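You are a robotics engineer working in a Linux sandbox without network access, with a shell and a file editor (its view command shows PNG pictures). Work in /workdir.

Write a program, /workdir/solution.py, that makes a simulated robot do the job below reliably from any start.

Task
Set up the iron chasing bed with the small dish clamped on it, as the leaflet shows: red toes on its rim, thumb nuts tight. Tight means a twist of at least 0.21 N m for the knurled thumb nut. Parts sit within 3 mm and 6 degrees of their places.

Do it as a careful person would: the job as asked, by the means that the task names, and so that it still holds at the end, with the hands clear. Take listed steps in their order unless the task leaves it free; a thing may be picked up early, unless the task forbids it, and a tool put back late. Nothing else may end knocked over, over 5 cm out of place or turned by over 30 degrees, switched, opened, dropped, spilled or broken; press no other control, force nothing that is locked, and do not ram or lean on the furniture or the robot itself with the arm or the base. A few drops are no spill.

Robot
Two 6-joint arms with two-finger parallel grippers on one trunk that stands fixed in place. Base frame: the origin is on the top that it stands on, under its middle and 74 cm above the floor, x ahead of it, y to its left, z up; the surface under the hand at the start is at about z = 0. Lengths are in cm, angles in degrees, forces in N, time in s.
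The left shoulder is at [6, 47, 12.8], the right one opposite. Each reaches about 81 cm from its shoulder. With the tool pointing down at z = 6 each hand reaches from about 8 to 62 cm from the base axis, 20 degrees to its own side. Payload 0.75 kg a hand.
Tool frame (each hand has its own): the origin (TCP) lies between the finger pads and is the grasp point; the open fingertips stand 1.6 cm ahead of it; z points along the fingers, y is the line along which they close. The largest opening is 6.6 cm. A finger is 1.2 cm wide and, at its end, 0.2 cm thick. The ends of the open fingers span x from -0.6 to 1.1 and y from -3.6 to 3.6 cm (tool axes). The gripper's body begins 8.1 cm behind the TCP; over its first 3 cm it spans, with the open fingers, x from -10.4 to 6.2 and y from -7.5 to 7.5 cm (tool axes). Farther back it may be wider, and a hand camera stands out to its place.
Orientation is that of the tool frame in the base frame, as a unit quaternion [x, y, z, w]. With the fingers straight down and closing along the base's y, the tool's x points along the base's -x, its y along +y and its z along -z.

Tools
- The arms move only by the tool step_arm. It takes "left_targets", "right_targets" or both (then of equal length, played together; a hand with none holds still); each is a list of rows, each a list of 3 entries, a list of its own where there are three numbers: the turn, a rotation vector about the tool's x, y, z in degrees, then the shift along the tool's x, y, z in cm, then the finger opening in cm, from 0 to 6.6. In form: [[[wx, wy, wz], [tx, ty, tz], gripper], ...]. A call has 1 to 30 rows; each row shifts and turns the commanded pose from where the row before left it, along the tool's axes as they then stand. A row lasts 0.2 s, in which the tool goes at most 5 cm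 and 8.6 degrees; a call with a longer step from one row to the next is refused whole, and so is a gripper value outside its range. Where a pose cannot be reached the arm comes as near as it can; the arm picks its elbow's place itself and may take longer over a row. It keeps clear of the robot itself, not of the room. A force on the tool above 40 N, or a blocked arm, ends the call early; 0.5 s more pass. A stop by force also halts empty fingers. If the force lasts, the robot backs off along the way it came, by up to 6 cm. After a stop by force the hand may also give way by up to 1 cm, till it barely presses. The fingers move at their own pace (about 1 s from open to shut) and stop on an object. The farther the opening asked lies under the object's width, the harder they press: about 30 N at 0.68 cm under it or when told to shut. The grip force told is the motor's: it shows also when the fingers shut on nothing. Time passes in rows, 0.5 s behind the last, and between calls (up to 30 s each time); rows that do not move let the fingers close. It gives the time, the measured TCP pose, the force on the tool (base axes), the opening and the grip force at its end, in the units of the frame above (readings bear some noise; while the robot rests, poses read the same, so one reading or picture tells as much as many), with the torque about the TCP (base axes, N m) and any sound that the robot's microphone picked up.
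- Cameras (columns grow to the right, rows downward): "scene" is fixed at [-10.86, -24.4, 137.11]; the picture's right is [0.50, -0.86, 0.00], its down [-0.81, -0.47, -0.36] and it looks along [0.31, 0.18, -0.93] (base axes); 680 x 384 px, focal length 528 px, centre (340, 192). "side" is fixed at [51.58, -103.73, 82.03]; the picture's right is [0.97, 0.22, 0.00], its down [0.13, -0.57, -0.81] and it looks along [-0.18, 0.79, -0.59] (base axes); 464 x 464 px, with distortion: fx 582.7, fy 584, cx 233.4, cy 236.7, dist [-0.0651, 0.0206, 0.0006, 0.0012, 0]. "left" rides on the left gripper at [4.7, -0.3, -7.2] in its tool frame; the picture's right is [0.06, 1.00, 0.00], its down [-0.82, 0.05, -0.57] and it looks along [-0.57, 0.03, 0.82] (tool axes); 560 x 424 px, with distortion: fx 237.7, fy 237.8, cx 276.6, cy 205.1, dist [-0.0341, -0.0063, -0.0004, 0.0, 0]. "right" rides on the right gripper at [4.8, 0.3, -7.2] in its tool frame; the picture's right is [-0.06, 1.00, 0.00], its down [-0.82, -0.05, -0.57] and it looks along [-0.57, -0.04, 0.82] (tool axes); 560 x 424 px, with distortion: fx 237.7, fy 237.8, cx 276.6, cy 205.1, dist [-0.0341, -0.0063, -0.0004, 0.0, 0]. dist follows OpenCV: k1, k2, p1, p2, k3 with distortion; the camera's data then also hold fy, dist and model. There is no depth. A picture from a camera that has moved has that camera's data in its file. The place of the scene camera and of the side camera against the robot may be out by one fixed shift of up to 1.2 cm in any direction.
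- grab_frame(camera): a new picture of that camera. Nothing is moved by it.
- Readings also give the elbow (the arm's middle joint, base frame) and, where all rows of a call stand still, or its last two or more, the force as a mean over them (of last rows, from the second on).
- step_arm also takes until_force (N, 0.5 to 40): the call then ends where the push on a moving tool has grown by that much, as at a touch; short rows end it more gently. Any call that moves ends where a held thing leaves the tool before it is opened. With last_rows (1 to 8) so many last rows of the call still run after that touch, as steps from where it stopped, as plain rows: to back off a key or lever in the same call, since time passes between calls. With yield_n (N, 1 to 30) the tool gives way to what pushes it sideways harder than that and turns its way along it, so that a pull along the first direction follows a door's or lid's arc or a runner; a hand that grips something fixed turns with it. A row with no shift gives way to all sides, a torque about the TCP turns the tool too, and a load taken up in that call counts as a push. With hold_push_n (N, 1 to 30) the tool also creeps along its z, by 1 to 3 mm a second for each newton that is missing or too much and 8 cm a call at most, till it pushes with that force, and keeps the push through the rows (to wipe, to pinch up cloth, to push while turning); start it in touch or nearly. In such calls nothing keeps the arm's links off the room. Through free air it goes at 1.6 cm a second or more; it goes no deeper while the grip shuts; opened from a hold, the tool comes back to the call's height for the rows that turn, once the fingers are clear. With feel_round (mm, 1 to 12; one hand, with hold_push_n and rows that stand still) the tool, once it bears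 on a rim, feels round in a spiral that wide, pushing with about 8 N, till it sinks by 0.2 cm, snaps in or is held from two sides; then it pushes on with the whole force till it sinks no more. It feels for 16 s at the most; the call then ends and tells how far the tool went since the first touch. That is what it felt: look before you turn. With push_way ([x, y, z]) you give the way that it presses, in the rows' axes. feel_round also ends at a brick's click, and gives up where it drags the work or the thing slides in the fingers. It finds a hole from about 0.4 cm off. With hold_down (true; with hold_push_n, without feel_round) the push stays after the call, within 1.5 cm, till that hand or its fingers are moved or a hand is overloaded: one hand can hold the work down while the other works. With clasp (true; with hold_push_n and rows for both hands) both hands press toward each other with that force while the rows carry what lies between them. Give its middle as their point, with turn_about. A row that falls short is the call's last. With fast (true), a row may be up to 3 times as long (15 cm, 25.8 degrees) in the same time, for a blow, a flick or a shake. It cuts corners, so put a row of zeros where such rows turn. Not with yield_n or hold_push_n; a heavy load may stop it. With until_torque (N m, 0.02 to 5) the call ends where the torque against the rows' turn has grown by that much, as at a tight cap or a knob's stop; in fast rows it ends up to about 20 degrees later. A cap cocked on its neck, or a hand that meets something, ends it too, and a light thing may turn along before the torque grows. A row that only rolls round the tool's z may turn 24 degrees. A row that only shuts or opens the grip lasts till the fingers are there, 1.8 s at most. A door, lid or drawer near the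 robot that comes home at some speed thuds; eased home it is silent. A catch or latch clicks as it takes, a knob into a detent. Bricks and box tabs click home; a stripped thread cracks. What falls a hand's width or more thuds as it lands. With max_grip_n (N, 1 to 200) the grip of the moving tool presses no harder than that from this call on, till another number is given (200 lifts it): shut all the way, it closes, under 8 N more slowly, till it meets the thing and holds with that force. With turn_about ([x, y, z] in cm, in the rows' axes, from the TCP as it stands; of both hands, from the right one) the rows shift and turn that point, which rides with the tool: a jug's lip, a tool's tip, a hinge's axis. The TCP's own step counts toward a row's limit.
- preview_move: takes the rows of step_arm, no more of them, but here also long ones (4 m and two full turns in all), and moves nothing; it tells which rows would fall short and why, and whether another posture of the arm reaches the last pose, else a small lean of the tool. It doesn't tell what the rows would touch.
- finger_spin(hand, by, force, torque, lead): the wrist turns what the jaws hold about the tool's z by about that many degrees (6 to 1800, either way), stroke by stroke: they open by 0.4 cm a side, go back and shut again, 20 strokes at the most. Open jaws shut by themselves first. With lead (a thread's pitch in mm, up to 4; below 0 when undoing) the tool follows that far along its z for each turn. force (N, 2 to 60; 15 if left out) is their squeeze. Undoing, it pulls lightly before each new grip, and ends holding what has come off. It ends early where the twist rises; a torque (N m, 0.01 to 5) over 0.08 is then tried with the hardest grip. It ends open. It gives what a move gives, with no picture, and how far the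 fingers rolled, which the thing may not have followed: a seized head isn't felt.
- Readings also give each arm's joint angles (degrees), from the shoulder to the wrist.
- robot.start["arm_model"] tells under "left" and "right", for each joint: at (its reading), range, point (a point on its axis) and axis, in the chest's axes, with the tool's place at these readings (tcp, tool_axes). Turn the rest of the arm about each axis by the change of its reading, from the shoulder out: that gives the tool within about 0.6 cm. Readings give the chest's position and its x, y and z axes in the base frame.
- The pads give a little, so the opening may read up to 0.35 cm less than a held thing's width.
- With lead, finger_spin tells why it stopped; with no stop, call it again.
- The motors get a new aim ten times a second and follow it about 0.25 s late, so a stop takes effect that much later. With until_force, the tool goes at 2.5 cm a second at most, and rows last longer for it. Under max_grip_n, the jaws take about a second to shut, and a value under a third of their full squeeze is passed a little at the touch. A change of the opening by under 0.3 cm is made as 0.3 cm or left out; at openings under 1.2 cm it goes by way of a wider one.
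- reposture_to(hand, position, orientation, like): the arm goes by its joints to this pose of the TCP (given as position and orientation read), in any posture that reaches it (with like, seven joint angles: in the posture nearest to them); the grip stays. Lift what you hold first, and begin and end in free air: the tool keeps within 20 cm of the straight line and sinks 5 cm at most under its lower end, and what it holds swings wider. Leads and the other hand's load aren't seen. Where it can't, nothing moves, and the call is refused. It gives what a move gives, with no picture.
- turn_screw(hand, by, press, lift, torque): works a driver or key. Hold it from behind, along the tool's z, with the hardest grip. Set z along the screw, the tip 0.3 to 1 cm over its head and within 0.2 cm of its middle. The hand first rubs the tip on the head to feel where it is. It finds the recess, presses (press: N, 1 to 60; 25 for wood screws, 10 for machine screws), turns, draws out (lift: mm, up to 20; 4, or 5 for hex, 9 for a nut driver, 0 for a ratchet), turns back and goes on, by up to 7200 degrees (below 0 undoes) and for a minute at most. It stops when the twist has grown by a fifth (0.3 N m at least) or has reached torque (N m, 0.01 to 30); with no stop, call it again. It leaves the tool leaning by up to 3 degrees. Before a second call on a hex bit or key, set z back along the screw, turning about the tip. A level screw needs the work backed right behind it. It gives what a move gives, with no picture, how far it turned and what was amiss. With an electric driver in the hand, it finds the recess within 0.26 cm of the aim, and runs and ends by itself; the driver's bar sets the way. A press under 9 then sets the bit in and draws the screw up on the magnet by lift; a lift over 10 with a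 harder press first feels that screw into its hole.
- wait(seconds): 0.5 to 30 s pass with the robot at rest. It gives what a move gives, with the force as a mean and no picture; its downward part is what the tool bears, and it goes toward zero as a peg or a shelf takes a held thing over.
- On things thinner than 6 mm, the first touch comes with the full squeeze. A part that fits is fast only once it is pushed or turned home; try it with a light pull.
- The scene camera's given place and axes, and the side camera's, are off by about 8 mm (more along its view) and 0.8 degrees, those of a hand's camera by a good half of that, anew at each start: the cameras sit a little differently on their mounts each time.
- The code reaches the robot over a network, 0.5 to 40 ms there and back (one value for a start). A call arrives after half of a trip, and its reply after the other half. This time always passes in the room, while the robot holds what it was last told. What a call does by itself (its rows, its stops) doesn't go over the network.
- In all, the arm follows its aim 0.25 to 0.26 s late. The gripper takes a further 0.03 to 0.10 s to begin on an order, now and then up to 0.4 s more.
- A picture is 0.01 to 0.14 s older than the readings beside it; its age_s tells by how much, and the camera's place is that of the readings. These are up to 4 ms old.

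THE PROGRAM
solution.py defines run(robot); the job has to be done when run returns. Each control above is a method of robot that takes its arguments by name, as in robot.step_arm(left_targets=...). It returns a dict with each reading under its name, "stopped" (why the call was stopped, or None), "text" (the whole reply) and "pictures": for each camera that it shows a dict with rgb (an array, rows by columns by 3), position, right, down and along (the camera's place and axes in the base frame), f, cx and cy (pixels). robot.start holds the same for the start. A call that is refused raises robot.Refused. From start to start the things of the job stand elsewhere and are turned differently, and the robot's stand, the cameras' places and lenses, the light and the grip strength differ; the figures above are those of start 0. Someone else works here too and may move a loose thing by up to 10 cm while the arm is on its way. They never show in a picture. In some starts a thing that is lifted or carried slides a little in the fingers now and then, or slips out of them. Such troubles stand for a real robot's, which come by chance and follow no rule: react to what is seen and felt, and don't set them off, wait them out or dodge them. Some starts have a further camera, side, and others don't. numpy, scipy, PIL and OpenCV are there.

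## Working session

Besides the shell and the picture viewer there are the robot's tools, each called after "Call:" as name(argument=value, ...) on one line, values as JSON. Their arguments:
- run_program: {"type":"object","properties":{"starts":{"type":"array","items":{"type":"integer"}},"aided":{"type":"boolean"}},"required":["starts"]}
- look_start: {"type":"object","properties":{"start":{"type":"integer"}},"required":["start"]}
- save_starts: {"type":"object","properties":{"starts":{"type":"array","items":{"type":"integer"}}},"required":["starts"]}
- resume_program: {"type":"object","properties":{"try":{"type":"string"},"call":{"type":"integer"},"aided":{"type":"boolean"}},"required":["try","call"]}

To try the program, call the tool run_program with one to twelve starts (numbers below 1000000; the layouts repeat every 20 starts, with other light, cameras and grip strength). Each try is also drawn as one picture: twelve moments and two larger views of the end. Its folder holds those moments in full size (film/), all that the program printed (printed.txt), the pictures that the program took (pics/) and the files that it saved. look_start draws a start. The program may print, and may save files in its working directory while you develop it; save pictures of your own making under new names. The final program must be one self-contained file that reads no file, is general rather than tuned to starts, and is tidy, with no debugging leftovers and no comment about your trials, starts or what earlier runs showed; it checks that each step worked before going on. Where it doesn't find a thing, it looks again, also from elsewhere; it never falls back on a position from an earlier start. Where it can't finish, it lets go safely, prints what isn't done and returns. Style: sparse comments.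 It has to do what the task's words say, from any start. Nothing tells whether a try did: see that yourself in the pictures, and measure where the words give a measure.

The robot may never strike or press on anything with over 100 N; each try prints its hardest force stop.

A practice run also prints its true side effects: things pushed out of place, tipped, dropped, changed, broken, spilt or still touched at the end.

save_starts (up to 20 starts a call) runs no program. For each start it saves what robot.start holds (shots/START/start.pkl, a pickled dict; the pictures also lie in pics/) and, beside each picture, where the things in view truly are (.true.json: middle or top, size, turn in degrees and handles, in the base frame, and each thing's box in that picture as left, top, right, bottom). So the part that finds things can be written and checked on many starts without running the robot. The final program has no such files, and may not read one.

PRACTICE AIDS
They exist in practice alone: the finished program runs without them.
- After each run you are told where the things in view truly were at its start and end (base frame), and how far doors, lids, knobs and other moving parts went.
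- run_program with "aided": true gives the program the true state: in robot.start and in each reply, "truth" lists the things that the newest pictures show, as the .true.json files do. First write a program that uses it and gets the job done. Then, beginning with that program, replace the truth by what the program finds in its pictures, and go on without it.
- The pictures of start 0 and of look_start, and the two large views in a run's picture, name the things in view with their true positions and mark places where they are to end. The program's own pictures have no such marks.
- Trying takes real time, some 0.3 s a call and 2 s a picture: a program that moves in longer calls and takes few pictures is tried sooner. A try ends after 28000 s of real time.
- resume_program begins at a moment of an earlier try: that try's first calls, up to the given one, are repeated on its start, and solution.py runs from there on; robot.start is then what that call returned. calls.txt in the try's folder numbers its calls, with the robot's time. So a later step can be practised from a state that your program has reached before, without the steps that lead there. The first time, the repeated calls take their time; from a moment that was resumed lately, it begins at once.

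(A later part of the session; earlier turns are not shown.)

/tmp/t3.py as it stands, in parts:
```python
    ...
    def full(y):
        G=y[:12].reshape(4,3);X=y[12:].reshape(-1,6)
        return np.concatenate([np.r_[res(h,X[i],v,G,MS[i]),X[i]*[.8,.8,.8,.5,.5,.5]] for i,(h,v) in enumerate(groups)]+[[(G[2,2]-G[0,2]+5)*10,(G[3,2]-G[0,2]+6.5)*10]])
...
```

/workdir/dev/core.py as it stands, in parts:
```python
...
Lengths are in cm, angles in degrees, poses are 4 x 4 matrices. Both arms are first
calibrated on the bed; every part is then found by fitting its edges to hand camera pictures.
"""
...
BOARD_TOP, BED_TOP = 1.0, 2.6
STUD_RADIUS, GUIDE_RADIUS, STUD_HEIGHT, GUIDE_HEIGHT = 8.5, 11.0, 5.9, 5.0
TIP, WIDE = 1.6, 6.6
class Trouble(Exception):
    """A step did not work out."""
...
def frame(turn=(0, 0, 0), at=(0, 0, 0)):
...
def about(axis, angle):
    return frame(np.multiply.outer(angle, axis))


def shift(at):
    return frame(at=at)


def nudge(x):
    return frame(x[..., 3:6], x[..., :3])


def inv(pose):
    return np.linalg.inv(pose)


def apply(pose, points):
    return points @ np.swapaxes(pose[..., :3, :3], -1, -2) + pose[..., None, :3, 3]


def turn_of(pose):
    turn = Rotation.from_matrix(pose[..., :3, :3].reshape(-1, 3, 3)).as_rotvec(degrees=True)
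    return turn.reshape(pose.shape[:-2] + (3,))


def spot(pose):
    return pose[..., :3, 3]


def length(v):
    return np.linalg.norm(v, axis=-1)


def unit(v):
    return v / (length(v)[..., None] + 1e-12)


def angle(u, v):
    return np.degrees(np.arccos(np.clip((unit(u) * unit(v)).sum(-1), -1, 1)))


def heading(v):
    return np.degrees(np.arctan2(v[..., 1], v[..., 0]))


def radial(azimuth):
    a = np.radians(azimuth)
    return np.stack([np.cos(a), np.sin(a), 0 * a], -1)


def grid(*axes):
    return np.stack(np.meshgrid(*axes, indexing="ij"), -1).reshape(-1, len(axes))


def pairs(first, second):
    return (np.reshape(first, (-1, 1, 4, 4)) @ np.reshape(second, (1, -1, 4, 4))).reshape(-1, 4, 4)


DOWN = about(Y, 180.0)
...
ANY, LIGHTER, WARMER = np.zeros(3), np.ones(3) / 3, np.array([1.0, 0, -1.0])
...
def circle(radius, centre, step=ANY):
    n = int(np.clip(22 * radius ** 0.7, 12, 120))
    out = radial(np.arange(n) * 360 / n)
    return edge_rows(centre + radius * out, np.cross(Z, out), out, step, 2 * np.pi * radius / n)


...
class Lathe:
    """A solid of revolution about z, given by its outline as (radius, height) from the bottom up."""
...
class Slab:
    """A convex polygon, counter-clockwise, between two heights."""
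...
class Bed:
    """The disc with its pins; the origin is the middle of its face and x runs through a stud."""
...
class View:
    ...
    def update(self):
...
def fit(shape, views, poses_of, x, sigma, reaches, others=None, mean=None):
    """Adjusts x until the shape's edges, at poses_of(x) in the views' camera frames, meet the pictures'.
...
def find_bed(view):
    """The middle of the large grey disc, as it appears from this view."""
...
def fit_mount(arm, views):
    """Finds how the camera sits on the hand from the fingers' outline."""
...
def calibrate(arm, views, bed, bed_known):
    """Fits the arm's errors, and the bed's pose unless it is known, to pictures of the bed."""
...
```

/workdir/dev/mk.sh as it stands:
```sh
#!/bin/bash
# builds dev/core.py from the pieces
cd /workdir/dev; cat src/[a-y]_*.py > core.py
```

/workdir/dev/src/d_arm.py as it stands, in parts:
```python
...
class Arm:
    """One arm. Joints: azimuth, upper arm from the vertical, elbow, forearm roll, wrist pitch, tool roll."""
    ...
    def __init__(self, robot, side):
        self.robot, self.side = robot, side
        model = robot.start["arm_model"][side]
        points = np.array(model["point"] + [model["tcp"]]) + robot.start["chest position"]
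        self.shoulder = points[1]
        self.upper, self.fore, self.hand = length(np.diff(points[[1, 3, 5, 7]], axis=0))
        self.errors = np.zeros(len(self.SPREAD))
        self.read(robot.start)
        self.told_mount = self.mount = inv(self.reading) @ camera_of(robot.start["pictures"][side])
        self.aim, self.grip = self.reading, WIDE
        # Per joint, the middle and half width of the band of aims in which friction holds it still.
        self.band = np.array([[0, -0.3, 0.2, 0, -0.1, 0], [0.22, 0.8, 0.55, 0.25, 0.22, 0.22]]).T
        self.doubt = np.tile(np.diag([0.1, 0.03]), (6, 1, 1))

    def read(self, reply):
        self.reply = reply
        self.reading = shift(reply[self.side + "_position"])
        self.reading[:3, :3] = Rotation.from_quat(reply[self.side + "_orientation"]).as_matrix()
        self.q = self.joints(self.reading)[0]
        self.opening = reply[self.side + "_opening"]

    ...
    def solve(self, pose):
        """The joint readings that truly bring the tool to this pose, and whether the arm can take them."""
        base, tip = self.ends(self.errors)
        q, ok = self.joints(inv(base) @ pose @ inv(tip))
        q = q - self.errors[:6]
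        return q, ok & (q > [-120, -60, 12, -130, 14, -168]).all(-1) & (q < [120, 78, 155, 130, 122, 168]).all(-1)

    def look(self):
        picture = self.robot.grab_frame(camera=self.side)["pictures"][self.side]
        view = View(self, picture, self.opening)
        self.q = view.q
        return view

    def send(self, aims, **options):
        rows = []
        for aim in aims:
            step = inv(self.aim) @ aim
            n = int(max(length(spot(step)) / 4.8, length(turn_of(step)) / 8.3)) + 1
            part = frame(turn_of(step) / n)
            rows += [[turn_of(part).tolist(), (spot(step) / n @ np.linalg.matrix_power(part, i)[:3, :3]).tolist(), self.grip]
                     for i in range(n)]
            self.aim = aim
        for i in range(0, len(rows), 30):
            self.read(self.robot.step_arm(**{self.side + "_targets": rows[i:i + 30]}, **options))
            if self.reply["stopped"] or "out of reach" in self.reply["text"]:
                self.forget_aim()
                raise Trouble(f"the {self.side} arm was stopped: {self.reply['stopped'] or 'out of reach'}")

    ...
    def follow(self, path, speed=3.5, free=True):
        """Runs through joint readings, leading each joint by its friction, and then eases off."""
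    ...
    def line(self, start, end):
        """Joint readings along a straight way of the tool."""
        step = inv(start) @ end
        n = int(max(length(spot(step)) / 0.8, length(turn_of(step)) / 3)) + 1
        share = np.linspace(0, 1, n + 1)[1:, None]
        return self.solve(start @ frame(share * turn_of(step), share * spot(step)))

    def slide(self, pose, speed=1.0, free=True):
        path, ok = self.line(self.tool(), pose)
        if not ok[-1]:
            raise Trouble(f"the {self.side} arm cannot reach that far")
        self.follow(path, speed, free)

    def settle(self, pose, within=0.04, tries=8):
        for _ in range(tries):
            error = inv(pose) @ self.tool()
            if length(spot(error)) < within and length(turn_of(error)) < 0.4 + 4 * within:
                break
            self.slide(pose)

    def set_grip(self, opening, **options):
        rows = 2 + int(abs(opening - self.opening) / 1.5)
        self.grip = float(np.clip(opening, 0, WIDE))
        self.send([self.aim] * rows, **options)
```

```bash
cd /workdir/dev/src
python3 - <<'E'
s=open('d_arm.py').read()
old=s[s.index("    def settle("):s.index("    def set_grip(")]
new='''    def settle(self, pose, within=0.1, height=0.15, tries=8):
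        """Corrects the tool's place; small sideways errors are left to the wrist, which moves finest."""
        for _ in range(tries):
            now = self.tool()
            error = spot(pose) - spot(now)
            if abs(error[2]) > height or length(error) > 0.35 or length(turn_of(inv(now) @ pose)) > 1.2:
                self.slide(pose)
            elif length(error[:2]) > within:
                slope = (spot(self.tool(self.q + np.eye(6)[3:5] * 0.01)) - spot(now)).T[:2] / 0.01
                change = np.linalg.solve(slope.T @ slope + 1e-3 * np.eye(2), slope.T @ error[:2])
                self.follow([self.q + np.r_[0, 0, 0, change, 0]])
            else:
                break

'''
s=s.replace(old,new)
s=s.replace('''        self.aim, self.grip = self.reading, WIDE
''','''        self.aim, self.grip, self.load = self.reading, WIDE, None
''')
s=s.replace('''        self.q = view.q
        return view''','''        return view''')
open('d_arm.py','w').write(s)
E
cat > f_parts.py <<'E'

# ---------------------------------------------------------------- parts

class Kind:
    """A kind of part. Its origin is its middle and z points up once it is assembled."""

    def __init__(self, name, shape, holds, flips=False, keyed=False):
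        self.name, self.shape, self.keyed = name, shape, keyed
        self.turns = about(Z, [0.0] if keyed else np.arange(0, 360, 15.0))
        if flips:
            self.turns = pairs(self.turns, about(X, [0.0, 180.0]))
        # A grasp is the tool's pose on the part; holds give the frame between the pads, width and depths.
        pitches = np.r_[0, [s * p for p in (3, 6, 10, 15, *np.arange(22.5, 136, 7.5)) for s in (1, -1)]]
        self.grasps, self.widths, self.costs = map(np.array, zip(*[
            (hold @ DOWN @ about(Y, pitch) @ shift([-ahead, 0, -depth]), width, cost + 0.5 * i)
            for hold, width, ahead, depths, cost in holds for i, depth in enumerate(depths) for pitch in pitches]))


def both_ways(hold, *rest):
    return [(hold @ about(Z, turn), *rest) for turn in (0, 180)]


STUD_HOLE = 0.55
STAKE = Kind("stake", Lathe([(2.2, -0.8), (2.2, 0.4), (2.05, 0.8)], [(2.05, 0.8), (2.2, -0.8)]),
             [(shift(-0.1 * Z), 4.4, 0.25, (0.8, 1.15, 1.45), 0)])
RING = Kind("ring", Lathe([(4.46, -0.8), (4.46, 0.8)], [(r, z) for r in (4.46, 2.27) for z in (-0.8, 0.8)], bore=2.27),
            both_ways(shift([0, 3.37, 0.45]), 2.2, 0.3, (1.2,), 0))
PILLAR = Kind("pillar", Lathe([(1.0, -1.8), (1.0, 1.8)], [(r, z, step) for r, step in ((0.98, ANY), (0.32, LIGHTER))
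                                                         for z in (-1.8, 1.8)], step=LIGHTER),
              [(shift(0.8 * Z), 2.0, 0.25, (0.5, 0.9, 1.25), 0), (shift(0 * Z), 2.0, 0.25, (0.9, 1.25), 1)], flips=True)
DISH = Kind("dish", Lathe([(6.4, -1.0), (7.33, 0.65), (7.33, 1.0)], [(7.35, 1.0), (6.83, 1.0), (6.44, -1.0)], bore=6.6),
            both_ways(shift([0, 6.8, 0.3]) @ about(X, -12), 0.6, 0.3, (0.8, 1.1), 0))
FINGER = Kind("clamp finger", Slab(
    [(-2.85, -0.99), (1.68, -0.99), (2.85, -0.5), (2.85, 0.5), (1.68, 0.99), (-2.85, 0.99)], -0.45, 0.45,
    [circle(0.37, np.array([x, 0, z]), LIGHTER) for x in (STUD_HOLE, STUD_HOLE - 2.5) for z in (-0.45, 0.45)]
    + [line((1.68, -1, z), (1.68, 1, z), X, WARMER) for z in (-0.45, 0.45)]),
    both_ways(shift(-0.6 * X), 2.0, 0.3, (1.3, 1.5), 0) + both_ways(about(Z, 90), 5.7, 0.3, (1.3, 1.5), 4),
    flips=True, keyed=True)
NUT = Kind("thumb nut", Lathe([(0.77, -0.85), (0.77, -0.39), (1.39, -0.16), (1.39, 0.75), (1.31, 0.85)],
                              [(1.31, 0.85), (1.39, -0.16), (0.77, -0.85), (0.77, -0.39), (0.33, 0.85, LIGHTER),
                               (0.33, -0.85, LIGHTER)]),
           [(shift(0.33 * Z), 2.78, 0.05, (1.05, 1.3, 1.5), 0)])
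KINDS = {STAKE: 1, RING: 1, PILLAR: 3, DISH: 1, FINGER: 3, NUT: 3}
BOARD = Slab([(-15, -38), (15, -38), (15, 38), (-15, 38)], 0, BOARD_TOP)


class Part:
    def __init__(self, kind, pose):
        self.kind, self.shape, self.pose, self.placed = kind, kind.shape, pose, False


def upright(pose):
    """The pose of a round part, turned about its axis so that its y is level."""
    axis = pose[:3, 2]
    return shift(spot(pose)) @ about(Z, heading(axis)) @ about(Y, angle(axis, Z))

E
cat > g_room.py <<'E'

# ---------------------------------------------------------------- free space

def hand_spheres():
    """The hand as spheres (x, y, z, radius), and the way each moves as the fingers open."""
    rows = []
    for z, back, front, thick, r in ((1.58, -0.15, 0.85, 0.2, 0.05), (1.0, -0.4, 0.95, 0.45, 0.1), (0.2, -0.6, 1.1, 0.75, 0.2),
                                     (-1.0, -0.9, 1.1, 1.1, 0.4), (-2.5, -1.3, 1.2, 1.6, 0.7), (-4.5, -1.8, 1.2, 2.4, 1.1),
                                     (-6.5, -2.0, 1.5, 2.8, 1.5)):
        rows += [(x, s * y, z, r, s / 2) for x in (back, (back + front) / 2, front) for y in (r, thick) for s in (1, -1)]
    rows += [(x, y, -9.5, 2.0, 0) for x in (-2.4, 0, 2.4) for y in (-6.2, -3, 0, 3, 6.2)]
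    rows += [(5.2, y, -7.9, 1.7, 0) for y in (-0.8, 0.8)] + [(0, 0, z, 4.0, 0) for z in (-14, -19)]
    rows += [(x, y, z, 2.0, 0) for x, z in ((-6.5, -10.5), (-9.2, -10.0), (-9.8, -13)) for y in (-1.2, 1.2)]
    rows = np.array(rows)
    return rows[:, :3], rows[:, 3], np.outer(rows[:, 4], Y)


class Leaflet:
    """The room taken by the leaflet, which leans back from its foot along y."""
    radius = 99

    def gap(self, p):
        return np.maximum(np.maximum(0.45 * p[..., 2] - 0.89 * p[..., 0], abs(p[..., 1]) - 27), p[..., 2] - 27)


class Room:
    """What stands on the table, and how far a hand keeps from it."""
    points, radii, spread = hand_spheres()
    post = Lathe([(6, 0), (6, 12), (4.5, 14), (4.5, 90)], [(6, 0)])
    foot = Lathe([(11, 0), (11, 2.5), (8, 2.6), (8, 17)], [(11, 0)])

    def __init__(self, arms):
        self.fixed = [(self.post, np.eye(4))] + [(self.foot, shift(a.shoulder * [1, 1, 0])) for a in arms]
        self.bed = self.board = self.leaflet = None
        self.parts = []

    def solids(self, without=None):
        solids = self.fixed + [(p.shape, p.pose) for p in self.parts if p is not without]
        if self.bed is not None:
            solids += [(Bed.disc, self.bed)] + [(pin, self.bed @ shift(foot)) for pin, foot in Bed().pins]
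        return solids + [(s, pose) for s, pose in ((BOARD, self.board), (Leaflet(), self.leaflet)) if pose is not None]

    def gap(self, points, radii, without=None):
        gap = (points[..., 2] - radii).min(-1)
        flat = points.reshape(-1, 3)
        for shape, pose in self.solids(without):
            near = length(flat[:, :2] - pose[:2, 3]) < shape.radius + 7
            if near.any():
                each = np.full(len(flat), 9.0)
                each[near] = shape.gap(apply(inv(pose), flat[near]))
                gap = np.minimum(gap, (each.reshape(points.shape[:-1]) - radii).min(-1))
        return gap

    def clearance(self, arm, q, tools, opening, without=None, carried=None):
        points = apply(tools, self.points + np.multiply.outer(opening, self.spread))
        gap = self.gap(points, self.radii, without)
        if carried is not None:
            gap = np.minimum(gap, self.gap(apply(tools @ carried, without.shape.hull), 0.4, without))
        wrist = spot(tools) - arm.hand * tools[:, :3, 2]
        elbow = arm.shoulder + arm.upper * (about(Z, q[:, 0]) @ about(Y, q[:, 1]))[:, :3, 2]
        along = unit(elbow - wrist)[:, None]
        housing = points[:, -6:] - wrist[:, None]
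        off_forearm = length(housing - np.maximum((housing * along).sum(-1, keepdims=True), 0) * along).min(1) - 4.8
        gap = np.minimum(gap, self.gap(wrist[:, None] + along * np.array([[6], [13], [20]]), 3.5, without))
        out = radial(q[:, 0])
        rear = arm.shoulder - out * (arm.upper * np.sin(np.radians(11.2 - q[:, 1])) + 3.5)[:, None]
        walls = np.minimum(np.minimum(59.5 - abs(rear[:, 1]) - 5 * abs(out[:, 0]), rear[:, 0] + 14),
                           59 - (abs(points[..., 1]) + self.radii).max(1))
        return np.minimum(gap, np.minimum(off_forearm, walls))

    def cost(self, arm, tools, opening, without=None, comfort=0.3, backs=(0,)):
        """How awkward each tool pose is, also when drawn back; infinite where it cannot be taken."""
        q, ok = arm.solve(tools)
        tilt = angle(tools[:, :3, 2], -Z)
        ok &= tilt < 58
        cost = np.where(ok, (tilt / 22) ** 2 + (np.maximum(26 - q[:, 2], 0) / 10) ** 2 + (np.maximum(35 - q[:, 4], 0) / 10) ** 2
                        + (q[:, 3] / 70) ** 2 + (q[:, 5] / 150) ** 2, np.inf)
        opening = np.broadcast_to(opening, cost.shape)
        for back in backs:
            for rows in np.array_split(np.flatnonzero(cost < np.inf), len(cost) // 2000 + 1):
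                drawn = tools[rows] @ shift(-back * Z)
                q, ok = arm.solve(drawn) if len(rows) else (None, rows > 0)
                gap = self.clearance(arm, q, drawn, opening[rows], without) if len(rows) else rows
                cost[rows] += np.where(ok & (gap > -0.15), 4 * np.maximum(1 - gap / comfort, 0) ** 2, np.inf)
        return cost

    def way(self, arm, goal):
        """Joint readings that take the hand to the goal, over the top of what lies between."""
        start, options = arm.tool(), []
        part, carried = arm.load or (None, None)
        end = arm.solve(goal)[0]

        def over(pose, height):
            offset = (spot(pose) - arm.shoulder) * [1, 1, 0]
            rise = max(height - pose[2, 3], 0)
            for outward in (0, 0.3, 0.7):
                top = shift(Z * rise + unit(offset) * np.sign(40 - length(offset)) * outward * rise) @ pose
                path, ok = arm.line(pose, top)
                if ok.all() and self.clearance(arm, path[-1:], top[None], arm.grip, part)[0] > 0:
                    return path
            return arm.solve(pose)[0][None]

        for height in (0, 8, 13.5, 17, 22):
            up, down = over(start, height), over(goal, height)[::-1]
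            for pull in (0, 1):
                share = np.linspace(0, 1, int(abs(down[0] - up[-1]).max() / 2.5) + 3)[1:, None]
                middle = up[-1] + share * (down[0] - up[-1])
                middle[:, 1:3] += pull * np.sin(np.pi * share) * ([15, 70] - middle[:, 1:3])
                path = np.vstack([arm.q, up, middle, down, end])
                tools = arm.tool(path)
                gap = self.clearance(arm, path, tools, arm.grip, part, carried)
                from_ends = length(spot(tools)[:, None] - spot(tools[[0, -1]]))
                needed = np.minimum(1.6, (np.minimum(gap[[0, -1]], 0.5) - 0.15 + 0.15 * from_ends).min(1))
                options.append(((needed - gap).max(), len(options), path))
                if options[-1][0] <= 0:
                    return path
        short, _, path = min(options)
        if short > 1.3:
            raise Trouble(f"no free way for the {arm.side} arm")
        return path

    def viewpoints(self, arm, target, distances):
        """Tool poses whose camera has the target just above the fingertips, with their costs."""
        turns = grid(np.arange(-150, 151, 30), np.arange(-36, 37, 12), np.arange(-24, 25, 12))
        tools = about(Z, heading(target - arm.shoulder)) @ about(Y, turns[:, 1]) @ about(X, turns[:, 2]) @ about(Z, turns[:, 0]) @ DOWN
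        tools = pairs(shift(target) @ tools, shift(-spot(arm.mount) - np.outer(distances, unit(np.array([-0.34, 0, 0.94])))))
        cost = self.cost(arm, tools, WIDE, comfort=2.5)
        return tools[cost < 12], cost[cost < 12]

E
cat > h_job.py <<'E'

# ---------------------------------------------------------------- the job

class Job:
    def __init__(self, robot):
        self.robot = robot
        self.left, self.right = self.arms = [Arm(robot, "left"), Arm(robot, "right")]
        self.room = Room(self.arms)

    def travel(self, arm, goal):
        for other in self.arms:
            if other is not arm:
                self.park(other)
        arm.follow(self.room.way(arm, goal), 2.5 if arm.load else 3.5)

    def park(self, arm):
        rest = shift(arm.shoulder * [1, 0.88, 0] + [31, 0, 24]) @ DOWN
        if length(spot(arm.tool()) - spot(rest)) > 8:
            arm.follow(self.room.way(arm, rest))

    def look_at(self, arm, target, distances, earlier=()):
        """A picture of the target from a direction that differs from the earlier views'."""
        tools, cost = self.room.viewpoints(arm, target, distances)
        if not len(tools):
            raise Trouble(f"the {arm.side} camera cannot get a view of {np.round(target)}")
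        rays = spot(tools @ arm.mount) - target
        cost = 0.5 * cost + abs(arm.solve(tools)[0] - arm.q).max(1) / 60 + (angle(rays, Z) / 30) ** 2
        for view in earlier:
            cost += (np.maximum(42 - angle(rays, spot(view.pose) - target), 0) / 10) ** 2
        self.travel(arm, tools[cost.argmin()])
        return arm.look()

    def calibration_views(self, arm, count):
        """Pictures of the bed from the postures that tell most about the arm's errors."""
        tools, cost = self.room.viewpoints(arm, spot(self.room.bed), (19, 24, 31))
        keep = (spot(tools)[:, 2] > 14) & (angle(spot(tools @ arm.mount) - spot(self.room.bed), Z) < 42)
        tools, cost = tools[keep], cost[keep]
        q = arm.solve(tools)[0]
        moved = inv(tools)[:, None] @ arm.tool(q[:, None], arm.errors + np.diag(arm.SPREAD) * 0.01)
        slopes = np.concatenate([spot(moved) / 0.05, turn_of(moved) / 0.12], -1) / 0.01
        gains, known, chosen = slopes @ np.swapaxes(slopes, 1, 2), np.eye(len(arm.SPREAD)), []
        for _ in range(count):
            chosen.append(np.argmax(np.linalg.slogdet(known + gains)[1] - 0.12 * cost))
            known = known + gains[chosen[-1]]
            cost[chosen[-1]] += 99
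        views = []
        while chosen:
            nearest = min(chosen, key=lambda i: abs(q[i] - arm.q).max())
            chosen.remove(nearest)
            self.travel(arm, tools[nearest])
            views.append(arm.look())
        return views

    def get_bearings(self):
        room, views = self.room, []
        for target in ([32, 8, 2], [28, -4, 2], [30, 22, 2], [44, 8, 2]):
            views.append(self.look_at(self.left, np.array(target, float), [33]))
            middle, contrast = find_bed(views[-1])
            if contrast > 0.18:
                break
        else:
            raise Trouble("the bed was not found")
        room.bed = shift(middle)
        room.leaflet = shift((middle + 13 * X) * [1, 1, 0])
        for arm, count in ((self.left, 10), (self.right, 8)):
            views = self.calibration_views(arm, count)
            fit_mount(arm, views[:6])
            for view in views:
                view.update()
            room.bed, share = calibrate(arm, views, room.bed, arm is self.right)
            room.leaflet = shift(spot(room.bed) * [1, 1, 0] + [16, -4, 0])
            self.note("calibrated", arm, share)

    def note(self, *what):
        pass

    # ---- planning

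    def free_places(self, arm, part):
        """Level spots, clear of everything, where this arm can leave the part for the left one."""
        room, r = self.room, part.shape.radius
        spots = grid(np.arange(9, 46, 1.5), np.arange(-14, 36, 1.5), [0.0])
        edge = BOARD.gap(apply(inv(room.board), spots)[:, None] * [1, 1, 0] + [0, 0, 0.5])[:, 0]
        inner = abs(apply(inv(room.board), spots)[:, :2]) + r + 1 < [15, 38]
        spots[:, 2] = BOARD_TOP * inner.all(1)
        gap = np.min([s.gap(apply(inv(pose), spots + Z * z)) for s, pose in room.solids(part) if s is not BOARD
                      for z in (0.5, 1.5)] + [np.full(len(spots), 99)], 0)
        gap = np.min([length(spots[:, :2] - p.pose[:2, 3]) - p.shape.radius for p in room.parts if p is not part]
                     + [length(spots[:, :2] - pose[:2, 3]) - s.radius for s, pose in room.fixed + [(Bed.disc, room.bed)]]
                     + [Leaflet().gap(apply(inv(room.leaflet), spots))], 0) - r
        reach = [length(spots[:, :2] - a.shoulder[:2]) for a in (self.left, arm)]
        cost = ((np.maximum(6 - gap, 0) / 2) ** 2 + (np.maximum(abs(reach[0] - 40) - 12, 0) / 3) ** 2
                + (np.maximum(reach[1] - 52, 0) / 5) ** 2 + length(spots - spot(part.pose)) / 30)
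        cost[(gap < 1.2) | ~(inner.all(1) | (edge > r + 2))] = np.inf
        places = []
        while len(places) < 4 and cost.min() < np.inf:
            places.append((spots[cost.argmin()], cost.min()))
            cost[length(spots - places[-1][0]) < 4] = np.inf
        return places

    def plan(self, arm, part, goal):
        """The cheapest way for this arm to take the part to its goal, or else a stage nearer to it."""
        room, kind = self.room, part.kind
        pose = part.pose if kind.keyed else upright(part.pose)
        picks = pairs(pose @ kind.turns, kind.grasps)
        widths = np.tile(kind.widths, len(kind.turns))
        openings = [np.minimum(widths + margin, WIDE) for margin in (1.6, 0.7)]
        askew = (abs(picks[:, 2, 1] - np.tile(kind.grasps[:, 2, 1], len(kind.turns))) / 0.25) ** 2
        cost = np.array([room.cost(arm, picks, opening, part, backs=(0, 3.5)) + askew + 2 * i
                         for i, opening in enumerate(openings)]).reshape(-1, len(kind.grasps))
        best, pick_cost = cost.argmin(0), cost.min(0) + kind.costs

        def towards(goals, usable, extra, final):
            rows = np.flatnonzero(usable & (pick_cost < np.inf))
            if not len(rows):
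                return np.inf, None
            drops = pairs(goals, kind.grasps[rows])
            total = room.cost(arm, drops, np.tile(np.minimum(kind.widths[rows] + 0.7, WIDE), len(goals)), part, backs=(0, 3))
            if final:
                total[~arm.solve(shift(Z * (ENTRY[kind] + 1.2)) @ drops)[1]] = np.inf
            total = total.reshape(len(goals), -1) + pick_cost[rows] + extra
            i, j = np.unravel_index(total.argmin(), total.shape)
            k = best[rows[j]] * len(kind.grasps) + rows[j]
            return total[i, j], Move(arm, part, inv(part.pose) @ picks[k % len(picks)], kind.widths[rows[j]],
                                     np.ravel(openings)[k], kind.grasps[rows[j]], goals[i], final)

        pitch = angle(kind.grasps[:, :3, 2], -Z)
        yaws = about(Z, np.arange(0, 360, 15.0))
        options = [towards(goal @ (np.eye(4)[None] if kind.keyed else yaws), pitch < (11 if kind is NUT else 31),
                           0 if kind is not NUT else 0, True)]
        if options[0][0] > 6:
            for place, extra in self.free_places(arm, part):
                options.append(towards(shift(place - Z * kind.shape.bottom) @ yaws, pitch < 53, 8 + extra, False))
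                if pose[2, 2] < -0.5 and not kind.keyed:
                    on_edge = shift(place + Z * kind.shape.radius) @ yaws @ about(Y, 90)
                    options.append(towards(pairs(on_edge, about(Z, [0, 180])), pitch > 120, 16 + extra, False))
        return min(options, key=lambda option: option[0])

    # ---- handling

    def pick(self, move):
        arm, part = move.arm, move.part
        arm.grip = move.opening
        self.travel(arm, part.pose @ move.pick @ shift(-3.5 * Z))
        self.check_place(arm, part)
        grasp = part.pose @ move.pick
        arm.slide(grasp @ shift(-0.8 * Z), 1.2)
        arm.settle(grasp @ shift(-0.8 * Z), 0.12, 0.3, 3)
        arm.slide(grasp, 0.6)
        arm.settle(grasp, 0.12, 0.12, 2)
        before = inv(arm.tool()) @ grasp
        arm.set_grip(0)
        self.note("gripped", arm, move)
        if not -0.45 < arm.opening - move.width < 0.5:
            self.let_go(arm, move.opening)
            raise Trouble(f"the {part.kind.name} was not gripped")
        arm.load = part, shift(spot(before) * [1, 0, 1]) @ inv(move.grasp)
        move.held = arm.opening
        arm.slide(shift(2.5 * Z) @ arm.tool(), 0.8)

    def let_go(self, arm, opening):
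        arm.set_grip(opening)
        arm.load = None
        for back in (4, 2.5, 1.5):
            if arm.solve(arm.tool() @ shift(-back * Z))[1]:
                return arm.slide(arm.tool() @ shift(-back * Z), 1.2, free=False)

    def check_hold(self, move):
        if move.arm.opening < move.held - 0.3:
            move.arm.load = None
            raise Trouble(f"the {move.part.kind.name} slipped from the fingers")

    def set_down(self, move):
        arm, part = move.arm, move.part
        self.travel(arm, shift(2.0 * Z) @ move.goal @ inv(arm.load[1]))
        self.check_hold(move)
        self.look_in_hand(move)
        tool = move.goal @ inv(arm.load[1])
        arm.slide(shift(0.5 * Z) @ tool, 0.8)
        arm.slide(shift(-0.3 * Z) @ tool, 0.3, free=False)
        part.pose = arm.tool() @ arm.load[1]
        self.let_go(arm, min(move.width + 1.0, WIDE))


class Move:
    """pick and grasp are the tool's pose on the part as it lies and as it is to lie at the goal."""

    def __init__(self, arm, part, pick, width, opening, grasp, goal, final):
        self.arm, self.part, self.pick, self.width, self.opening = arm, part, pick, width, float(opening)
        self.grasp, self.goal, self.final, self.held = grasp, goal, final, width


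# How far above its seat a part first meets what it goes over.
ENTRY = {STAKE: 1.2, RING: 1.6, PILLAR: STUD_HEIGHT, DISH: 2.0, FINGER: STUD_HEIGHT - 3.6, NUT: STUD_HEIGHT - 4.5}


def seats(bed):
    """The steps of the leaflet in order: each kind of part and its pose on the bed."""
    studs = bed @ about(Z, [0, 120, 240]) @ shift(STUD_RADIUS * X)
    return ([(STAKE, bed @ shift(0.8 * Z)), (RING, bed @ shift(0.8 * Z))] + [(PILLAR, s @ shift(1.8 * Z)) for s in studs]
            + [(DISH, bed @ shift(2.6 * Z))] + [(FINGER, s @ about(Z, 180) @ shift([-STUD_HOLE, 0, 4.05])) for s in studs]
            + [(NUT, s @ shift(5.35 * Z)) for s in studs])

E
cat > /workdir/dev/hook.py <<'E'

# ================================================================ dev hook
import pickle,time,os,sys,traceback
np.set_printoptions(precision=2,suppress=True,linewidth=190)
NAMES={'stake':STAKE,'ring':RING,'pillar':PILLAR,'dish':DISH,'finger':FINGER,'nut':NUT}
class Spy:
    def __init__(s,r): s.r=r; s.start=r.start; s.Refused=r.Refused; s.n=0; s.pics=[]; s.truth=r.start.get('truth'); s.tag=''; s.arms={}
    def __getattr__(s,name):
        def call(**kw):
            s.n+=1; out=getattr(s.r,name)(**kw)
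            if name=='grab_frame':
                c=kw['camera']; a=s.arms.get(c)
                if out.get('truth'): s.truth=out['truth']
                p=dict(out['pictures'][c]); p['rgb']=cv2.imencode('.png',p['rgb'])[1]
                s.pics.append(dict(n=s.n,tag=s.tag,cam=c,pic=p,truth=out.get('truth'),reply={k:v for k,v in a.reply.items() if k not in('truth','pictures','arm_model')} if a else None,
                    load=(a.load[0].kind.name,a.load[1]) if a and a.load else None,meta=dict(getattr(s,'meta',{}))))
            elif 'text' in out:
                extra=[l for l in out['text'].split('\n') if l and not l.startswith(('left_','right_','clock','chest','left joints','right joints'))]
                if extra or out['stopped']: print('   #',s.n,name,out['stopped'],extra)
            return out
        return call
def state(job):
    r=job.room
    return dict(arms=[{k:v for k,v in a.__dict__.items() if k not in('robot','load')} for a in job.arms],bed=r.bed,board=r.board,leaflet=r.leaflet,
        parts=[(p.kind.name,p.pose,p.placed) for p in r.parts],n=job.robot.n,tb=getattr(job,'tb',None))
def restore(job,st):
    for a,d in zip(job.arms,st['arms']): a.__dict__.update(d)
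    r=job.room; r.bed,r.board,r.leaflet=st['bed'],st['board'],st['leaflet']; job.tb=st['tb']; job.robot.n=st['n']
    r.parts=[]
    for n,pose,placed in st['parts']:
        p=Part([k for k in KINDS if k.name==n][0],pose); p.placed=placed; r.parts.append(p)
def refit(sh,vs,T,reaches,sig=[.5]*3+[8]*3,others=None):
    cams=inv(np.array([v.pose for v in vs]))
    x,s,am,cov=fit(sh,vs,lambda x:cams@(T@nudge(x))[:,None],np.zeros(6),sig,reaches,others); return T@nudge(x),s,am
class Aided(Job):
    def __init__(s,robot):
        Job.__init__(s,robot); robot.arms={a.side:a for a in s.arms}; s.states={}
    def mark(s,name):
        s.states[name]=pickle.loads(pickle.dumps(state(s))); print(f'== {name} call {s.robot.n} cpu {time.process_time():.0f}')
    def save(s):
        pickle.dump(dict(pics=s.robot.pics,states=s.states,start={k:v for k,v in s.robot.start.items()}),open('log.pkl','wb'))
    def note(s,what,*a):
        if what=='calibrated': print(what,a[0].side,round(a[1],2),a[0].errors,spot(s.room.bed),turn_of(s.room.bed)[2].round(2))
        elif what=='gripped':
            arm,m=a; e=inv(m.part.pose@m.pick)@arm.tool(); print(f'  gripped {m.part.kind.name} op {arm.opening} F {arm.reply[arm.side+"_finger_force"]} err {spot(e)} {turn_of(e)}')
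        else: print('  ',what,*a)
    def world(s,t):
        "truth item -> pose in my frame (tilt direction unknown)"
        c,yaw=s.tb; d=(turn_of(s.room.bed)[2]-(yaw+90)+60)%120-60
        return shift(spot(s.room.bed)*[1,1,0])@about(Z,d)@shift(np.array(t['centre'])-c*[1,1,0])@about(Z,t['yaw'])
    def truths(s,kind): return [t for t in s.robot.truth if NAMES.get(t['name'].split()[-1]) is kind]
    def oracle(s):
        s.robot.grab_frame(camera='scene'); T=s.robot.truth
        b=[t for t in T if 'bed' in t['name']][0]; s.tb=(np.array(b['centre']),b['yaw'])
        s.room.board=s.world([t for t in T if 'board' in t['name']][0])@about(Z,90)@shift(-.5*Z)
        s.room.parts=[p for p in s.room.parts if p.placed]
        for k in KINDS:
            for t in s.truths(k):
                P=s.world(t)@about(X,t['tilt'])
                if not any(p.kind is k and length(spot(p.pose)-spot(P))<1 for p in s.room.parts): s.room.parts.append(Part(k,P))
    def nearest(s,part):
        return min(s.truths(part.kind),key=lambda t:length(spot(s.world(t))-spot(part.pose)))
    def inspect(s,arm,part):
        s.robot.tag='inspect '+part.kind.name; vs=[]
        for i in range(2):
            vs.append(s.look_at(arm,spot(part.pose),[15+part.shape.radius*(1.5 if part.shape.radius>4 else 0)],vs))
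        t=s.nearest(part); P=s.world(t)
        if length(spot(P)-spot(part.pose))>2.5: part.pose=P; print('  moved'); return s.inspect(arm,part)
        H=[shift(spot(P))@about(radial(a),t['tilt'])@shift(-spot(P))@P@about(Z,f) for a in(range(0,360,15) if 2<t['tilt']<178 else[0]) for f in((0,180) if part.kind is FINGER else(0,))]
        if t['tilt']>=178: H=[P@about(X,180)]
        part.pose,sc,am=max([refit(part.shape,vs,T,(8,6,4,2,2),[.25]*3+[5]*3) for T in H],key=lambda r:r[1]); part.views=vs
        print(f'  seen {part.kind.name} by {arm.side} at {spot(part.pose)} d {spot(part.pose)-spot(P)} tilt {angle(part.pose[:3,2],Z):.1f}/{t["tilt"]} sc {sc:.2f}')
    def check_place(s,arm,part):
        s.robot.tag='pregrasp '+part.kind.name; v=arm.look()
        T,sc,am=refit(part.shape,[v],part.pose,(5,3,2,2),[.15,.15,.15,1,1,1])
        t=s.nearest(part); print(f'  pregrasp d {spot(T)-spot(part.pose)} sc {sc:.2f} am {am:.0f} truth d {spot(T)-spot(s.world(t))}')
        if length(spot(s.world(t))-spot(part.pose))>1: part.pose=s.world(t); raise Trouble('moved')
        part.pose=T
    def look_in_hand(s,move):
        arm,part=move.arm,move.part; s.robot.tag='held '+part.kind.name; v=arm.look(); H=arm.load[1]; G=shift(spot(H))
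        x,sc,am,cov=fit(part.shape,[v],lambda x:(inv(arm.mount)@G@nudge(x)@inv(G)@H)[:,None],np.zeros(6),[.15,.1,.1,2,4,2],(6,4,2,2))
        H2=G@nudge(x)@inv(G)@H; part.pose=arm.tool()@H2; t=s.nearest(part)
        print(f'  in hand d {x} sc {sc:.2f} am {am:.0f} op {arm.opening} truth d {spot(part.pose)-spot(s.world(t))} tilt {angle(part.pose[:3,2],Z):.1f}/{t["tilt"]}')
        arm.load=part,H2
        return v
    def arm_for(s,part): return s.left if length(spot(part.pose)-s.left.shoulder)<59 or part.pose[1,3]>0 else s.right
    def fetch(s,kind,goal):
        part=min([p for p in s.room.parts if p.kind is kind and not p.placed],key=lambda p:length(spot(p.pose)-spot(goal)))
        for _ in range(5):
            try:
                arm=s.arm_for(part); arm.grip=WIDE; s.inspect(arm,part); t=time.process_time(); c,m=s.plan(arm,part,goal)
                if c==np.inf: raise RuntimeError('no plan')
                P=part.pose@m.pick; D=m.goal@m.grasp
                print(f'  plan {arm.side} cost {c:.1f} final {m.final} open {m.opening} tilt {angle(P[:3,2],-Z):.0f}->{angle(D[:3,2],-Z):.0f} to {spot(m.goal)} q {arm.solve(P)[0].round()} {arm.solve(D)[0].round()} {time.process_time()-t:.1f}s')
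                s.pick(m)
                if m.final: return m
                s.set_down(m)
            except Trouble as e: print('  TROUBLE',e)
        raise RuntimeError('fetch')
def guarded(f):
    def run(robot):
        job=Aided(Spy(robot))
        try: f(job)
        except Exception: traceback.print_exc(file=sys.stdout)
        job.save()
    return run
E
cat > /tmp/run2.py <<'E'

def try_insert(s,m,off,lift=True):
    arm=m.arm; tool=shift([*off,0])@m.goal@inv(arm.load[1]); E=ENTRY[m.part.kind]
    arm.slide(shift((E+.3)*Z)@tool,.6); arm.settle(shift((E+.3)*Z)@tool,.03,.12)
    e0=spot(arm.tool())-spot(shift(E*Z)@tool)
    arm.slide(shift((E-.6)*Z)@tool,.25,free=False); e1=spot(arm.tool())-spot(shift(E*Z)@tool)
    print(f'  off {off} before {e0} after {e1} F {arm.reply[arm.side+"_force"]}')
    if lift: arm.slide(shift((E+.6)*Z)@tool,.6,free=False)
@guarded
def run(s):
    s.get_bearings(); s.mark('calibrated'); s.park(s.right); s.park(s.left); s.oracle(); s.mark('oracle')
    for kind,goal in [seats(s.room.bed)[i] for i in(3,0)]:
        m=s.fetch(kind,goal); arm=m.arm; E=ENTRY[kind]
        s.travel(arm,shift((E+1.2)*Z)@m.goal@inv(arm.load[1])); v=s.look_in_hand(m)
        x,sh,am,cov=fit(Bed(),[v],lambda x:(inv(v.pose)@s.room.bed@nudge(x))[:,None],np.zeros(6),[.15]*3+[.2]*3,(4,3,2,2),[(m.part.shape,m.part.pose)])
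        d=spot(s.room.bed@nudge(x)@inv(s.room.bed)@m.goal)-spot(m.goal); print('  bed',x,sh,am,d); m.goal=shift(d)@m.goal
        for off in([0,0],[.1,0],[-.1,0],[0,.1],[0,-.1],[.2,0],[-.2,0],[0,.2],[0,-.2],[.3,0],[-.3,0]): try_insert(s,m,off)
        s.look_in_hand(m); try_insert(s,m,[0,0],False)
        tool=m.goal@inv(arm.load[1]); arm.slide(shift(.3*Z)@tool,.5,free=False); print(spot(arm.tool())-spot(tool)); arm.slide(shift(-.3*Z)@tool,.3,free=False); print(spot(arm.tool())-spot(tool))
        m.part.pose=m.goal; m.part.placed=True; s.let_go(arm,m.width+1); s.robot.tag='placed'; arm.look(); t=s.nearest(m.part); print('  placed',spot(s.world(t))-spot(goal),t['tilt'])
        s.mark(kind.name)
    s.park(arm)
E
cd /workdir; dev/mk.sh; cat dev/core.py dev/hook.py /tmp/run2.py > solution.py
cat > dev/simdry.py <<'E'
"dry run: perfect robot, black pictures, for catching bugs in planning"
import sys,types,pickle,json,glob,numpy as np
sys.path.insert(0,'/workdir'); import solution as S
from solution import *
class Dry:
    class Refused(Exception): pass
    def __init__(s,n):
        s.start=pickle.load(open(f'/workdir/shots/{n}/start.pkl','rb')); T={}
        for f in glob.glob(f'/workdir/shots/{n}/pics/*.true.json'):
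            j=json.load(open(f))
            for t in (j if isinstance(j,list) else j.get('things',j)): T[t['name'],tuple(t['centre'])]=t
        s.truth=s.start['truth']=list(T.values()); s.arms={h:Arm(s,h) for h in('left','right')}; s.op=dict(left=6.6,right=6.6); s.rows=0
    def reply(s):
        r=dict(stopped=None,text='',truth=s.truth)
        for h,a in s.arms.items(): r.update({h+'_position':spot(a.aim),h+'_orientation':Rotation.from_matrix(a.aim[:3,:3]).as_quat(),h+'_opening':s.op[h],h+'_force':[0,0,0],h+'_finger_force':0})
        return r
    def step_arm(s,**kw):
        for h,a in s.arms.items():
            for w,t,g in kw.get(h+'_targets',[]):
                assert length(np.array(t))<=5 and length(np.array(w))<=8.6; a.aim=a.aim@frame(w,t); s.op[h]=g if g>0 else getattr(s,'width',2.); s.rows+=1
        return s.reply()
    def grab_frame(s,camera):
        p=dict(s.start['pictures'][camera])
        if camera in s.arms:
            a=s.arms[camera]; C=a.aim@a.told_mount; p.update(position=spot(C),right=C[:3,0],down=C[:3,1],along=C[:3,2],rgb=p['rgb']*0)
        return dict(pictures={camera:p},truth=s.truth)
def setup(n):
    d=Dry(n); s=Aided(Spy(d))
    for a in s.arms: a.band[:]=0; a.doubt[:]=0
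    b=[t for t in d.truth if 'bed' in t['name']][0]; s.room.bed=shift([*b['centre'][:2],2.6])@about(Z,(b['yaw']+90+60)%120-60)
    s.room.leaflet=shift(spot(s.room.bed)*[1,1,0]+[16,-4,0]); return d,s
if __name__=='__main__':
    d,s=setup(int(sys.argv[1])); t=time.time()
    s.look_at(s.left,np.array([32,8,2.]),[33])
    for a in s.arms:
        for v in s.calibration_views(a,10): print(v.q.round(),spot(a.tool(v.q)))
    print(time.time()-t,d.rows,s.robot.n)
    s.oracle()
    for kind,goal in seats(s.room.bed):
        d.width=kind.widths[0]; part=min([p for p in s.room.parts if p.kind is kind and not p.placed],key=lambda p:length(spot(p.pose)-spot(goal)))
        for _ in range(4):
            arm=s.arm_for(part); t=time.time(); c,m=s.plan(arm,part,goal)
            if c==np.inf: print('NO PLAN',kind.name,spot(part.pose)); break
            P=part.pose@m.pick; D=m.goal@m.grasp
            print(f'{kind.name} {spot(part.pose)} {arm.side} cost {c:.1f} final {m.final} open {m.opening} tilt {angle(P[:3,2],-Z):.0f}->{angle(D[:3,2],-Z):.0f} to {spot(m.goal)} q {arm.solve(P)[0].round()} {arm.solve(D)[0].round()} {time.time()-t:.1f}s')
            part.pose=m.goal
            if m.final: break
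        part.placed=True; part.pose=goal
E
python3 dev/simdry.py 4
```

```text
Traceback (most recent call last):
  File "/workdir/dev/simdry.py", line 34, in <module>
    s.look_at(s.left,np.array([32,8,2.]),[33])
    ~~~~~~~~~^^^^^^^^^^^^^^^^^^^^^^^^^^^^^^^^^
  File "/workdir/solution.py", line 768, in look_at
    return arm.look()
           ~~~~~~~~^^
  File "/workdir/solution.py", line 402, in look
    picture = self.robot.grab_frame(camera=self.side)["pictures"][self.side]
              ~~~~~~~~~~~~~~~~~~~~~^^^^^^^^^^^^^^^^^^
  File "/workdir/solution.py", line 956, in call
    load=(a.load[0].kind.name,a.load[1]) if a and a.load else None,meta=dict(getattr(s,'meta',{}))))
                                                                        ~~~~^^^^^^^^^^^^^^^^^^^^^^
TypeError: 'function' object is not iterable
```

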